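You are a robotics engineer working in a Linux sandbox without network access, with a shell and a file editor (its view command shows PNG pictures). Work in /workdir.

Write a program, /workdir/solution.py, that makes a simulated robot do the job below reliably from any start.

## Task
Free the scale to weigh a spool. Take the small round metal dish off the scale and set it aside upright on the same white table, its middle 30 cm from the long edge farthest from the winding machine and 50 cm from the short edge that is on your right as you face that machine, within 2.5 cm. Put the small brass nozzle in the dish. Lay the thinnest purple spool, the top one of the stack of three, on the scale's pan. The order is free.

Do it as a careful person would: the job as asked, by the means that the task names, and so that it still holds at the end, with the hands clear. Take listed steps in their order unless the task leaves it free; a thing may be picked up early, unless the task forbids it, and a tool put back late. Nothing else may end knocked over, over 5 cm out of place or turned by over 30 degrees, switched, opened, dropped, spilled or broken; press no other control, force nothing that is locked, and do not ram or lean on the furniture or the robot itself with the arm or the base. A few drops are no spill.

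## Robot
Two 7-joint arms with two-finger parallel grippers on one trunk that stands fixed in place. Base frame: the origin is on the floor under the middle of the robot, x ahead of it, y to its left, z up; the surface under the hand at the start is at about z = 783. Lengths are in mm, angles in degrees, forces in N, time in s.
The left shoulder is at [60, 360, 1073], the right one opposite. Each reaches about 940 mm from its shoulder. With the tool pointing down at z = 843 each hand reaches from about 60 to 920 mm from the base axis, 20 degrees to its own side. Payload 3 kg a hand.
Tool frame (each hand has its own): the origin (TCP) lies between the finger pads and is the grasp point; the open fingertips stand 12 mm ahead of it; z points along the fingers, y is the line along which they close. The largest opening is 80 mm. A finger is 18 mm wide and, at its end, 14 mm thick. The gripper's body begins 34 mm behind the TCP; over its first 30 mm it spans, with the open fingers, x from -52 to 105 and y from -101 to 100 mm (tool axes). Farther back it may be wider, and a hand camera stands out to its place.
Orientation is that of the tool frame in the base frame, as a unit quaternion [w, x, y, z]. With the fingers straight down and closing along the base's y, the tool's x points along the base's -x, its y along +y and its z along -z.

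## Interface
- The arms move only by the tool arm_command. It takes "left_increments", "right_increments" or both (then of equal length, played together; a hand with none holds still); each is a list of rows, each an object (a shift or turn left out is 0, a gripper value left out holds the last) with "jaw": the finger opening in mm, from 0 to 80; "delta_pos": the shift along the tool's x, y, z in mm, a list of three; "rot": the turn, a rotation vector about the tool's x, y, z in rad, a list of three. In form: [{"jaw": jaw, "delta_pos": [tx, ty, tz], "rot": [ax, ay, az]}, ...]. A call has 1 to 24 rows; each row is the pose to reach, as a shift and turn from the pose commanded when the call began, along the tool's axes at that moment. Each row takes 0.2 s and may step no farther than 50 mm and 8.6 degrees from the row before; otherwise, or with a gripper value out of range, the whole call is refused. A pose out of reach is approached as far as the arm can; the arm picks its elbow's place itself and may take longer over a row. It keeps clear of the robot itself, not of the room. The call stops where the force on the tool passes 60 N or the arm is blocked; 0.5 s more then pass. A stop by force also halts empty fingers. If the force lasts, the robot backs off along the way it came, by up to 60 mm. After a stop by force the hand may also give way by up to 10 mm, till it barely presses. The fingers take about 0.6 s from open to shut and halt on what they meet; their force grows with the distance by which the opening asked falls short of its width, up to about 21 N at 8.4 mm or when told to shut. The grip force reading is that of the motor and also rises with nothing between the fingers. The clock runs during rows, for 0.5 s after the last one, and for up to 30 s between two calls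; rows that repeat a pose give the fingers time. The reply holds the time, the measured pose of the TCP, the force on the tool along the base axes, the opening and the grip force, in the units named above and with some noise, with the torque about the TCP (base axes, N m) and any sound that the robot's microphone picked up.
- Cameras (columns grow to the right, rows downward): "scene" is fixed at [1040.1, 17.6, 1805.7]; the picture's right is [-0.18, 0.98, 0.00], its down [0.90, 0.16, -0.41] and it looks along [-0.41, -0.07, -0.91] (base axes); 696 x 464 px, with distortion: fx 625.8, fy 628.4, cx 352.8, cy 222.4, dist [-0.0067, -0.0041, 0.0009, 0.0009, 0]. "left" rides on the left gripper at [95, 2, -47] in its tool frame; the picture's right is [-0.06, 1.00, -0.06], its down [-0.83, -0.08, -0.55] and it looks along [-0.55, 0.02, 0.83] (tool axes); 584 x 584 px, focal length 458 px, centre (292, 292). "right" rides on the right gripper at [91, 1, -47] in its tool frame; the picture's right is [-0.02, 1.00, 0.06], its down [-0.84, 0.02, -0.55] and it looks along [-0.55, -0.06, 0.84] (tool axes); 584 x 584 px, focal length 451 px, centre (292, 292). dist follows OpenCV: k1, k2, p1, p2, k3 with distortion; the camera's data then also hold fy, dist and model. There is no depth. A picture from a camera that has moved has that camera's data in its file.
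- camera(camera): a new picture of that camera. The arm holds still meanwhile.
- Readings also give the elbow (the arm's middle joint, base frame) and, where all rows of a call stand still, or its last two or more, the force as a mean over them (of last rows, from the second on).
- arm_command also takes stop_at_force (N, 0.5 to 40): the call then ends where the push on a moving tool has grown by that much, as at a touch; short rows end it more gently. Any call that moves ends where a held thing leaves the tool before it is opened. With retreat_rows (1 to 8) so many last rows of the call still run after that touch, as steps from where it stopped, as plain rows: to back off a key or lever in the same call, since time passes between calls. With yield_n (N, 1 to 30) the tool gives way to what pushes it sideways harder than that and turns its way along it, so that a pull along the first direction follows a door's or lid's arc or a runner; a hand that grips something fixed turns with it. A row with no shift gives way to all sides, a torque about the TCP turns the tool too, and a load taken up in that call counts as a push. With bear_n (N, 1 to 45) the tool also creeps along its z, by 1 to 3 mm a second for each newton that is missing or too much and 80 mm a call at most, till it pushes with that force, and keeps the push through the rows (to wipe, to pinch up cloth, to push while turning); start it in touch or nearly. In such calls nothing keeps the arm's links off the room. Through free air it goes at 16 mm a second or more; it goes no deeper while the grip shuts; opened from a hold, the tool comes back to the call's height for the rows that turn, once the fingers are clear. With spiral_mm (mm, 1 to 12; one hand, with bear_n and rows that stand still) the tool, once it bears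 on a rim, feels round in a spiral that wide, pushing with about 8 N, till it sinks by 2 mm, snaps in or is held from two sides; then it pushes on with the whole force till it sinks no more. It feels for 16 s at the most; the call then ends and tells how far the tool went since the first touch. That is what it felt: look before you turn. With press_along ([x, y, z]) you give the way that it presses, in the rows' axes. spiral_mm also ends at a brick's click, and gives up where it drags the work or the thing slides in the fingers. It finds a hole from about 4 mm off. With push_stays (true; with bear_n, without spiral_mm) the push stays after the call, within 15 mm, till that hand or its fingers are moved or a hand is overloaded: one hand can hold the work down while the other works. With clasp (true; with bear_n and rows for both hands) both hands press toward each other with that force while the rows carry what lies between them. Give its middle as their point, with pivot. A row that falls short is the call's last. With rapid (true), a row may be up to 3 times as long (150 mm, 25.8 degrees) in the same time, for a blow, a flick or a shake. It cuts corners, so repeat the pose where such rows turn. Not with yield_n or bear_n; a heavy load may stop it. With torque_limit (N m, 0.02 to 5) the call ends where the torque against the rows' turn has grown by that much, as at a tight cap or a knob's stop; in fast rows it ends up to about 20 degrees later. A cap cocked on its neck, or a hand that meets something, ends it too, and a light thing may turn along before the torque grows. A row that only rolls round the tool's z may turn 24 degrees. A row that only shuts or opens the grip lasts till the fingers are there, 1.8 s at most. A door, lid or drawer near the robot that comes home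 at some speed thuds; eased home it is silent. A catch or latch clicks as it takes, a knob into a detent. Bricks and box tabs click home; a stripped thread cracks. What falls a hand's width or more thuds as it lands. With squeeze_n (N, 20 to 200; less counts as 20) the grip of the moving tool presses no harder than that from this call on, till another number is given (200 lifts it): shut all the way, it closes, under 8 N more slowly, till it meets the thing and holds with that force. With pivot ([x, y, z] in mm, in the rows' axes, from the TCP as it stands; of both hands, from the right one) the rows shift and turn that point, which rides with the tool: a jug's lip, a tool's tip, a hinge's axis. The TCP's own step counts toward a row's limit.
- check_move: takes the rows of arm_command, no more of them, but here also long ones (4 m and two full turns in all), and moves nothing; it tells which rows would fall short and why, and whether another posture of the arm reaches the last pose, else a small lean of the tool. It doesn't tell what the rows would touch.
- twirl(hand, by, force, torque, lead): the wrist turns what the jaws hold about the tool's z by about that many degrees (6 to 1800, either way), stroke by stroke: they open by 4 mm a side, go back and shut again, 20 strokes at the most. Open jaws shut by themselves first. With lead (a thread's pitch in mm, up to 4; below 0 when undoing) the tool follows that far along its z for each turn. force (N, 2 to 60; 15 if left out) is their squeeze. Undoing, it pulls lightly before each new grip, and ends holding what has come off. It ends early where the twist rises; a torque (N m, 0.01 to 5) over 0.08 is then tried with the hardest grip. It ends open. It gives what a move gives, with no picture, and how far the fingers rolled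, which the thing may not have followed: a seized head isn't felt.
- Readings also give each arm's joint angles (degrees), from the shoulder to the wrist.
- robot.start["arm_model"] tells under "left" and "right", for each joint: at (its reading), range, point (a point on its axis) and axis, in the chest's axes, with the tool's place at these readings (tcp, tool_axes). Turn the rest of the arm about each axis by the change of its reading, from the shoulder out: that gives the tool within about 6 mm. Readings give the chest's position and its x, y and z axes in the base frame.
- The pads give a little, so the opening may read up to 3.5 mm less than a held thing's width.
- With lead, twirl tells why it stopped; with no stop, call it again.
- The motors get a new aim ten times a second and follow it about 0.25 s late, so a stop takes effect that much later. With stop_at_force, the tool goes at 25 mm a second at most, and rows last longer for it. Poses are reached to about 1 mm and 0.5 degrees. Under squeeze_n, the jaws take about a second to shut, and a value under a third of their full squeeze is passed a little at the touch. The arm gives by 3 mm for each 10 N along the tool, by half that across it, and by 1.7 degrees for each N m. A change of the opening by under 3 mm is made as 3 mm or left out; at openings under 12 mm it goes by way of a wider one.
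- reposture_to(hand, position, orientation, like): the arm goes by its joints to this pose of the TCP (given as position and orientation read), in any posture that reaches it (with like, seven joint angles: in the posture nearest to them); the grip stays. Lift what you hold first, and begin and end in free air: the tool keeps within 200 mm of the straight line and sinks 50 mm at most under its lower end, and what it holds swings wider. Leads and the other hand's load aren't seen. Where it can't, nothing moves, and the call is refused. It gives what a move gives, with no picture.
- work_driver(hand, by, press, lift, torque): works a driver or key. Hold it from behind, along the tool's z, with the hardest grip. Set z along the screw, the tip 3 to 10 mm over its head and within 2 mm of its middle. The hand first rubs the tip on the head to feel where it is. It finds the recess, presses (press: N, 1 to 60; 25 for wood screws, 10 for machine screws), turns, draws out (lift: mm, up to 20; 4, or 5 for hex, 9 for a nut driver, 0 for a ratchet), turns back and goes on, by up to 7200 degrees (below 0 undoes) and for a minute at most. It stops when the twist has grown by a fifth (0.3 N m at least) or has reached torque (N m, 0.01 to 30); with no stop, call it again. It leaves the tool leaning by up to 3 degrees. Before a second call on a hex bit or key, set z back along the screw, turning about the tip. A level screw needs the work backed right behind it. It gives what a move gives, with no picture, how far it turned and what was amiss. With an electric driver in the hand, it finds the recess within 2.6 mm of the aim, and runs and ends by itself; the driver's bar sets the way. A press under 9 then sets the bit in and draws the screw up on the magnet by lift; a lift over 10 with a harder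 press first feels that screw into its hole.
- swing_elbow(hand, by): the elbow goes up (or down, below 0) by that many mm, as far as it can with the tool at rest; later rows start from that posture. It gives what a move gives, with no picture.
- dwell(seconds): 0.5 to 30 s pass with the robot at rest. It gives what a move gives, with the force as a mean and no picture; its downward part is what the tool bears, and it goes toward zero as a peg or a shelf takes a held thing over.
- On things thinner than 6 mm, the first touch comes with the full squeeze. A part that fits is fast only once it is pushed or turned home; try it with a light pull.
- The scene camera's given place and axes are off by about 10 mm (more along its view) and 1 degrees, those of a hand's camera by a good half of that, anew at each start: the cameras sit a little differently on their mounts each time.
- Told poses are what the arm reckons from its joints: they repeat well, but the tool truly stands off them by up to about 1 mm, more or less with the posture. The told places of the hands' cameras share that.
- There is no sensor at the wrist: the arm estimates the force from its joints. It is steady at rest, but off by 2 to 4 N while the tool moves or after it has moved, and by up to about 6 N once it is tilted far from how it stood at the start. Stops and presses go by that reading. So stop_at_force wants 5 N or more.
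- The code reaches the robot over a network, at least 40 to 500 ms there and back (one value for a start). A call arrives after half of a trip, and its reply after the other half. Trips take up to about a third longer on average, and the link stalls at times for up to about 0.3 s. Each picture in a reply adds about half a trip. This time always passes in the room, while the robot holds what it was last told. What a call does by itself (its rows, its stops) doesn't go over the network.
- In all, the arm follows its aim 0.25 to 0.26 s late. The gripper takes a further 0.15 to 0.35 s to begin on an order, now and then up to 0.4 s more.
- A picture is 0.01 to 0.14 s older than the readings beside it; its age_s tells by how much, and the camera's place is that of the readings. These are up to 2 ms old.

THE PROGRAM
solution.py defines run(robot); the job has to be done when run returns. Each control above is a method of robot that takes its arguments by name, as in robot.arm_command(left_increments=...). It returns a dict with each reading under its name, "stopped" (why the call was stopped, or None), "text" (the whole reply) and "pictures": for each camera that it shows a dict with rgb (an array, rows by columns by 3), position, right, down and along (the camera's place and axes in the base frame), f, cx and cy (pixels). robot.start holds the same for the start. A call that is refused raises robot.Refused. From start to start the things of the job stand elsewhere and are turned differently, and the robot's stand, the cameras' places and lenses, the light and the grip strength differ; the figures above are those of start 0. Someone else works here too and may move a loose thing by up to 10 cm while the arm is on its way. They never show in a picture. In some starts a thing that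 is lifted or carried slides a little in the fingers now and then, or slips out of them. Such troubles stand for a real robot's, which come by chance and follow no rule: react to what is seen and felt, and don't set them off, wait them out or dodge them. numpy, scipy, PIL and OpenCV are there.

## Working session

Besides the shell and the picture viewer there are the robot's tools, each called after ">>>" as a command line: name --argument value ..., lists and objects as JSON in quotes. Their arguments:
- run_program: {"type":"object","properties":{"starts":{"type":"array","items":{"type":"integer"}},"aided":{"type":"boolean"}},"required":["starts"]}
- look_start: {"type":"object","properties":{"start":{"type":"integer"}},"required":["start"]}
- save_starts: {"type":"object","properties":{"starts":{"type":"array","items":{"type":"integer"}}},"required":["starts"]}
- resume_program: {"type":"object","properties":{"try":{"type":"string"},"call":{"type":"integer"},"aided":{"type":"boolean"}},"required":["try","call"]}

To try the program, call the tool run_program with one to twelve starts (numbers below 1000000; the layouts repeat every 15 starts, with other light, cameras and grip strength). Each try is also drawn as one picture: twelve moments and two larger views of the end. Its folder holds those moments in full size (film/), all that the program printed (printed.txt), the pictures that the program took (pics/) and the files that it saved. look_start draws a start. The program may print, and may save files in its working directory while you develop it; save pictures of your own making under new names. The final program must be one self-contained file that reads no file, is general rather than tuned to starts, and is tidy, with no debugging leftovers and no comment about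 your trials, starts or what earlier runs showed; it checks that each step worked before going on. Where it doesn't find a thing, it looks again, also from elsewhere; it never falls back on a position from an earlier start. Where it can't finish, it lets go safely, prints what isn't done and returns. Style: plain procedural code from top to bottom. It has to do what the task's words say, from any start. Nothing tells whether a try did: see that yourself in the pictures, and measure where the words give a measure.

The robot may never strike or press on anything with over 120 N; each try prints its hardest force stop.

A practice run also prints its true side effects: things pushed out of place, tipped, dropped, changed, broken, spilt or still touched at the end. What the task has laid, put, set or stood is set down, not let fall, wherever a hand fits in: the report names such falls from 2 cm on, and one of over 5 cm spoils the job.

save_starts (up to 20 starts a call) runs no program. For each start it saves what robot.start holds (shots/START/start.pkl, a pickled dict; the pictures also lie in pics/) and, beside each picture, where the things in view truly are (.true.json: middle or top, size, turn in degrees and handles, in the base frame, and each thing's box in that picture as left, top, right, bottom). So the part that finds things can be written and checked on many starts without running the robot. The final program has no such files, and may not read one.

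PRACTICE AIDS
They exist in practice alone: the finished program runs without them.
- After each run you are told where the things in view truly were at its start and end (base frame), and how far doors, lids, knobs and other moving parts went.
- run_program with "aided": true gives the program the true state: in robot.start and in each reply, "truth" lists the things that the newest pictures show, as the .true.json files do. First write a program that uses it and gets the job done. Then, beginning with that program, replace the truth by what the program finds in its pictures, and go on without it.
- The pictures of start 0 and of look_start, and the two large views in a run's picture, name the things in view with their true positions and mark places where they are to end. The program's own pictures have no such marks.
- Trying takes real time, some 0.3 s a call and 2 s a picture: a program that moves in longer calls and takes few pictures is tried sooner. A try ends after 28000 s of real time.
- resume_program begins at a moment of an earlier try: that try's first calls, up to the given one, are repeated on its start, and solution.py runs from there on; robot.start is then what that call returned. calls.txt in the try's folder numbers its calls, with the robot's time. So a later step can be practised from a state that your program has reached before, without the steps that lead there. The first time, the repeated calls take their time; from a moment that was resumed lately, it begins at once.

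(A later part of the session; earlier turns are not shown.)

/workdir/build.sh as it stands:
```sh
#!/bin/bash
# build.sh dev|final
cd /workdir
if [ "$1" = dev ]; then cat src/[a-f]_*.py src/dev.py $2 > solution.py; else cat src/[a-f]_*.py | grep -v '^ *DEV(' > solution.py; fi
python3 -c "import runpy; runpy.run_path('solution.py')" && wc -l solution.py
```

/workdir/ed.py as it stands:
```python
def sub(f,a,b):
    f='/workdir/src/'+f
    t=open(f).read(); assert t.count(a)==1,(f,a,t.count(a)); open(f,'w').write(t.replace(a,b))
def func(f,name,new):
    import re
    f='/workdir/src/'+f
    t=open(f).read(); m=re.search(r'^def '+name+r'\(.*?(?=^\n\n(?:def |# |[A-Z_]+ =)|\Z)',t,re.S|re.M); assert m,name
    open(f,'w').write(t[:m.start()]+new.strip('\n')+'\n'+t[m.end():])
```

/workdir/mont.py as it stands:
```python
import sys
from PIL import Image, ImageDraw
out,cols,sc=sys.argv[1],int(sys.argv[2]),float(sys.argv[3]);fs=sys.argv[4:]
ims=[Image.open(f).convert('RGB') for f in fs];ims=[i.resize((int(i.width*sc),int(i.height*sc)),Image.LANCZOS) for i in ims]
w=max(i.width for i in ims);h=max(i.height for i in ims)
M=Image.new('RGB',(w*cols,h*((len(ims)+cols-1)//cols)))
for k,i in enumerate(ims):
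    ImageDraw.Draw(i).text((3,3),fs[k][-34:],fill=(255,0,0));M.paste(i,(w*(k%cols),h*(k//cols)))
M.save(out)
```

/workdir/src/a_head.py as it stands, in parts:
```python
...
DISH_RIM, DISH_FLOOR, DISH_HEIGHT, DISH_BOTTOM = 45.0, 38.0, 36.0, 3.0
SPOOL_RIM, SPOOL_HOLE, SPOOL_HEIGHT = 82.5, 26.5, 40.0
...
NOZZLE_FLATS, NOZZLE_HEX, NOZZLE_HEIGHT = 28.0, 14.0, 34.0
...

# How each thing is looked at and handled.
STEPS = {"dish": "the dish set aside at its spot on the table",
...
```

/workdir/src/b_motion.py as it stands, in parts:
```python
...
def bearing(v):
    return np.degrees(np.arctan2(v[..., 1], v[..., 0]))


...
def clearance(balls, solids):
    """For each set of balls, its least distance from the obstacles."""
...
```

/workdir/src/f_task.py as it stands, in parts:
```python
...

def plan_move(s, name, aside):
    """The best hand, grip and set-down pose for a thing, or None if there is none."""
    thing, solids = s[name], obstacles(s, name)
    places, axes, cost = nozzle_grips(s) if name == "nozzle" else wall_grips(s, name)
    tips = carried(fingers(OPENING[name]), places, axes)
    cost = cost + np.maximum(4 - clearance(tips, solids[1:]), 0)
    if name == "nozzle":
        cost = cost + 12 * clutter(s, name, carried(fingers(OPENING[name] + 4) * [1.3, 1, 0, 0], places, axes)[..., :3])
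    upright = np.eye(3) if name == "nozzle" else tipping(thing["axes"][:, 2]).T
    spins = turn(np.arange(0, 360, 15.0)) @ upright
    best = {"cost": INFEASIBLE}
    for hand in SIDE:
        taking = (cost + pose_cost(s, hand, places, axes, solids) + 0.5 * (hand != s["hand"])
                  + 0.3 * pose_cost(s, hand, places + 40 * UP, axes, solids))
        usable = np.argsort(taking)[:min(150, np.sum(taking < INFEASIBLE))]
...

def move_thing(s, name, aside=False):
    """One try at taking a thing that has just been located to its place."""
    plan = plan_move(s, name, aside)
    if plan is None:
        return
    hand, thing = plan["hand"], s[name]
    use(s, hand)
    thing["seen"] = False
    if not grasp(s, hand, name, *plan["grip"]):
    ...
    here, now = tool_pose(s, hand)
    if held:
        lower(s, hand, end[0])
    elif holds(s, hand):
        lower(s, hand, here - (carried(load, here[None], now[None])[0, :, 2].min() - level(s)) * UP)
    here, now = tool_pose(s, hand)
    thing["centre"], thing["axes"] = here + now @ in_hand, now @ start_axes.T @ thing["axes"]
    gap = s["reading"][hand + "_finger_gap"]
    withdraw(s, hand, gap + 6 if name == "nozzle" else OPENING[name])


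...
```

>>> resume_program --try "015_start1" --call 107 --aided true

```text
start 1: the program ran to its end; ended at 249 s after 4 calls; force stops 0; side effects: pan is still touched; picture: runs/016_start1/film.png
truly, at the start (base frame, mm): sample pan middle [911.0, 211.0, 880.0], turned 109.0 degrees; weighing table top top [657.0, 18.0, 775.0], turned -91.0 degrees; brass nozzle middle [696.0, -343.0, 792.0], turned -146.0 degrees; filament spool middle [575.0, 95.0, 911.0], turned -4.0 degrees; counting scale pan top [863.0, 158.0, 863.0], turned -11.0 degrees; cleaning rag middle [512.0, -188.0, 775.0], its own corners [[424.0, -87.0, 776.0], [453.0, -303.0, 776.0], [592.0, -287.0, 776.0], [564.0, -72.0, 776.0]], 100% lying open; filament spool middle [573.0, 89.0, 866.0], turned -130.0 degrees; filament spool middle [606.0, -477.0, 808.0], turned -91.0 degrees; filament spool middle [573.0, 82.0, 808.0], turned -77.0 degrees
truly, at the end (base frame, mm): sample pan middle [668.0, -168.0, 792.0], turned 107.0 degrees; weighing table top top [657.0, 18.0, 775.0], turned -91.0 degrees; brass nozzle middle [663.0, -171.0, 796.0], turned -148.0 degrees; filament spool middle [864.0, 156.0, 883.0], turned -6.0 degrees; counting scale pan top [863.0, 158.0, 863.0], turned -11.0 degrees; cleaning rag middle [512.0, -188.0, 775.0], its own corners [[424.0, -87.0, 776.0], [453.0, -303.0, 776.0], [592.0, -287.0, 776.0], [564.0, -72.0, 776.0]], 100% lying open; marker pen middle [873.0, -188.0, 784.0], turned 3.0 degrees; filament spool middle [573.0, 82.0, 808.0], turned -77.0 degrees; filament spool middle [573.0, 89.0, 866.0], turned -130.0 degrees; counting scale tare key middle [903.0, -2.0, 827.0], slid to -0.0 (shut 0.0, open 2.0); filament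 spool middle [606.0, -477.0, 808.0], turned -91.0 degrees; counting scale middle [856.0, 123.0, 819.0], turned -11.0 degrees; work order middle [556.0, 424.0, 775.0], its own corners [[442.0, 484.0, 775.0], [461.0, 337.0, 775.0], [669.0, 364.0, 775.0], [650.0, 511.0, 776.0]], 100% lying open; line fifteen winder clamp lever middle [1061.0, -63.0, 950.0], turned to 0.0 degrees (shut 0.0, open 70.0)
truly, parts that move: line fifteen winder clamp lever turns from 0 (shut) to 70 (open) degrees: 0 at the start, 0 to 0 on the way, 0 at the end; counting scale tare key slides from 0 (shut) to 2 (open) mm: -0 at the start, -0 to -0 on the way, -0 at the end
time_s: 245.5
left_position: [431.4, 550.5, 1143.2]
left_orientation: [-0.036, 0.922, 0.378, 0.08]
left_ft_force: [-3.6, -0.9, -0.7]
left_ft_torque: [0.12, -0.33, -0.11]
left_finger_gap: 80.0
left_grip_force: 0.0
left_joint angles: [4.0, -34.6, -25.3, 140.2, -20.9, 64.1, -145.7]
left_elbow: [-54.9, 403.0, 1375.1]
right_position: [662.2, -169.4, 795.0]
right_orientation: [-0.169, -0.209, 0.963, -0.036]
right_ft_force: [1.2, -0.2, 0.8]
right_ft_torque: [-0.04, 0.04, -0.08]
right_finger_gap: 30.7
right_grip_force: 66.7
right_joint angles: [20.5, 46.8, -2.9, 87.6, 0.1, 65.3, -6.4]
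right_elbow: [330.0, -264.1, 1229.0]
right joints allow a turn about the tool's z of: [150.0, -220.0]
chest position: [0.1, 0.0, 1072.9]
chest axes: [[1.0, 0.0, 0.0], [0.0, 1.0, 0.0], [0.0, 0.0, 1.0]]
stopped in row 9 (right hand): the force on the tool changed by as much as was asked; the commanded pose now lies o
None [661.7, -169.9, 795.3] [-0.1, 1.9, 1.9] 35.0 [20.6, 46.8, -3.0, 87.7, -0.1, 65.5, -6.3]
```

```bash
cd /workdir && ls runs/016_start1/pics; python3 mont.py /tmp/m.png 2 0.9 $(ls runs/016_start1/pics/*right.png | tail -2)
```

```text
135_right.json
135_right.png
138_right.json
138_right.png
139_scene.json
139_scene.png
```

View /tmp/m.png

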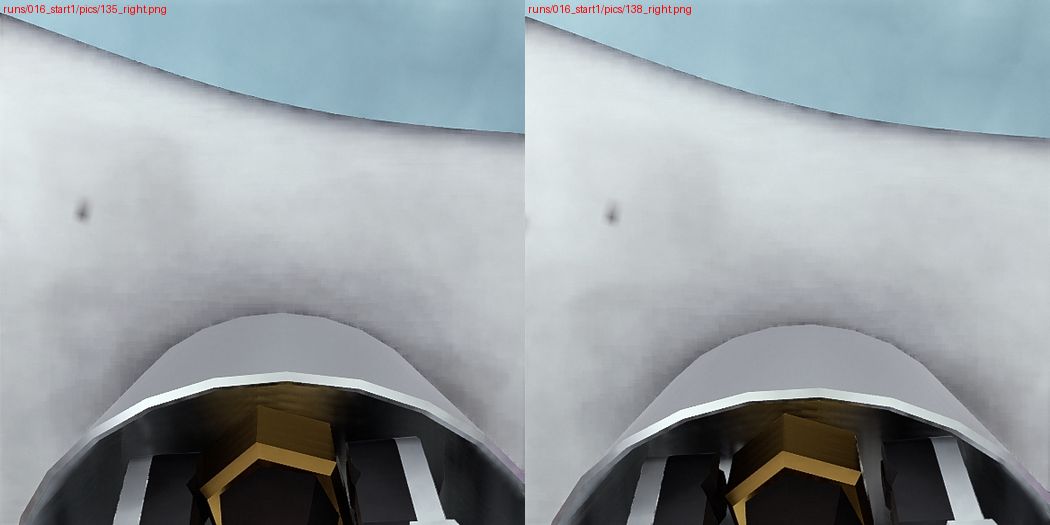

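```bash
cd /workdir && python3 - <<'E'
from ed import *
sub('f_task.py','gap + 6 if name == "nozzle"','gap + PAD_GIVE if name == "nozzle"')
t=open('src/a_head.py').read()
i=t.index('# How each thing is looked at')
t=t[:i]+'''# The steps of the job, and how each thing is looked at: its radius and height, the camera's
# distance, and how well its model has to fit the pictures.
STEPS = {"dish": "the dish set aside at its spot on the table",
         "spool": "the top spool laid on the scale's pan",
         "nozzle": "the nozzle put in the dish"}
SIZES = {"dish": (DISH_RIM, DISH_HEIGHT), "spool": (SPOOL_RIM, SPOOL_HEIGHT),
         "nozzle": (18.0, NOZZLE_HEIGHT)}
LOOK_DISTANCE = {"dish": 250, "spool": 300, "nozzle": 230}
GOOD_FIT = {"dish": 0.68, "spool": 0.68, "nozzle": 0.4, "scale": 0.55, "big spool": 0.5}
SURE_FIT = 0.78

# How each thing is handled: the fingers' opening before the grip, their gap in a good grip, and
# how high the thing passes over others.
OPENING = {"dish": 22, "spool": 80, "nozzle": 46}
HELD_GAP = {"dish": (1.5, 9), "spool": (48, 66), "nozzle": (23, 37)}
CARRY_MARGIN = {"dish": 14, "spool": 20, "nozzle": 10}
APPROACH = 44.0        # the last picture before a grip is taken this far short of it
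LOW_THINGS = 20.0      # the height allowed for pens, rags and papers anywhere on the table
TIP_CLEARANCE = 2.0    # the fingertips' least height over the table
SLIDE_DROP = 20.0      # how much lower a thing may hang once it has slid in the fingers
EMPTY_GAP = 1.5        # fingers closer than this hold nothing
PAD_GIVE = 3.7         # opening by this much frees a thing, and still fits inside the dish
TOUCH_FORCE = 8.0
MOST_TRIES, MOST_ROUNDS = 6, 4
'''
open('src/a_head.py','w').write(t)
sub('f_task.py','''def plan_move(s, name, aside):
    """The best hand, grip and set-down pose for a thing, or None if there is none."""''','''def plan_move(s, name, aside, tries):
    """The best hand, grip and set-down pose for a thing, or None. Later tries vary the grip."""''')
sub('f_task.py','''    cost = cost + np.maximum(4 - clearance(tips, solids[1:]), 0)
''','''    cost += np.maximum(4 - clearance(tips, solids[1:]), 0)
    cost += s["random"].uniform(0, 0.7 * tries, 12)[(bearing(axes[:, :, 0]) // 30).astype(int)]
''')
sub('f_task.py','def move_thing(s, name, aside=False):','def move_thing(s, name, tries, aside=False):')
sub('f_task.py','plan_move(s, name, aside)\n','plan_move(s, name, aside, tries)\n')
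E
./build.sh final; awk 'length>100{print FILENAME":"FNR": "$0}' src/[a-f]_*.py | grep -v 'DEV('
```

```text
1199 solution.py
src/b_motion.py:105:     parts = [(wrist, 58), (wrist + 70 * pin, 58), (wrist - 70 * pin, 58), (wrist - 150 * forearm, 80)]
src/d_see.py:128:     return (blue < 0.62 * red) & (green > 0.58 * red) & (green < red) & (green > 1.2 * blue) & (red > 0.15)
src/d_see.py:149:         gains = [np.where(brass, 1, np.where(dark, 0.2, -1)), np.where(dark, 1, np.where(brass, -0.3, -1))]
src/e_look.py:15:         return solid(thing["centre"] + 10 * normal, thing["centre"][2] + height - NOZZLE_HEX / 2, radius)
src/e_look.py:21:     """All that is known to be in the way. Before the survey, that is all the room over the table."""
src/e_look.py:35:         solids.append(solid(s["big spool"]["centre"], s["big spool"]["centre"][2], BIG_SPOOL_RIM + 2))
src/e_look.py:45:     return np.min(PAN_HALF - np.abs((place - s["scale"]["centre"]) @ s["scale"]["axes"])[..., :2], -1)
src/e_look.py:92:     options = np.array(list(itertools.product((0, 20, 40, 70), (20, 26, 32, 38, 44), (0, 30, 60, 100),
src/e_look.py:104:                 + np.abs(options - [0, 32, 0, 0]) @ [0.01, 0.03, 0.02, 0.02] + 0.8 * (hand != s["hand"]))
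src/e_look.py:129:     centres = np.vstack([table_grid(s, top - level(s), 6).reshape(-1, 3) for top in rest_heights(s, name)])
src/e_look.py:161:         centres, frames = around(pan, 110, 7, [pan[2]]), turn(np.arange(-30, 31, 3.0)) @ s["scale"]["axes"]
src/e_look.py:187:             hidden = last and "missed" in last and flat_distance(found["centre"], last["centre"]) < 6
src/e_look.py:200:             views += sweep(s, [(hand, x, SIDE[hand] * y, *rest) for x, y, *rest in SLANTED_STATIONS], spread)
src/e_look.py:201:             fresh = sweep(s, [station for station in OVERHEAD_STATIONS if station[0] == hand], spread)
src/e_look.py:207:             pixels = np.vstack([v["rgb"][::4, ::4].reshape(-1, 3) for v in views if v["camera"] == camera])
src/e_look.py:214:         spool = fit_wire(s, overhead, "spool", table_grid(s, STACK_HEIGHT, 6).reshape(-1, 3), np.eye(3),
src/f_task.py:72:         goals = [] if aside else [(np.array([*s["dish"]["centre"][:2], centre[2] + DISH_BOTTOM]), 0)]
src/f_task.py:76:         spots = spots[free & (clutter(s, name, footprints) < 0.1) & (flat_distance(spots, dish_spot(s)) > 90)
src/f_task.py:78:     reach = np.min([flat_distance(np.vstack([spots, centre]), shoulder) for shoulder in s["shoulder"].values()], 0)
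src/f_task.py:91:         cost = cost + 12 * clutter(s, name, carried(fingers(OPENING[name] + 4) * [1.3, 1, 0, 0], places, axes)[..., :3])
src/f_task.py:125:     return reading[hand + "_finger_gap"] > EMPTY_GAP and "left the tool" not in str(reading["stopped"])
src/f_task.py:201:         foot = np.vstack([circle(r, -height, 16) for r in (radius, radius / 2)])[:, :3] @ thing["axes"].T
src/f_task.py:229:         if name == "dish" and "nozzle" in s and flat_distance(s["nozzle"]["centre"], dish_spot(s)) < 70 \
```

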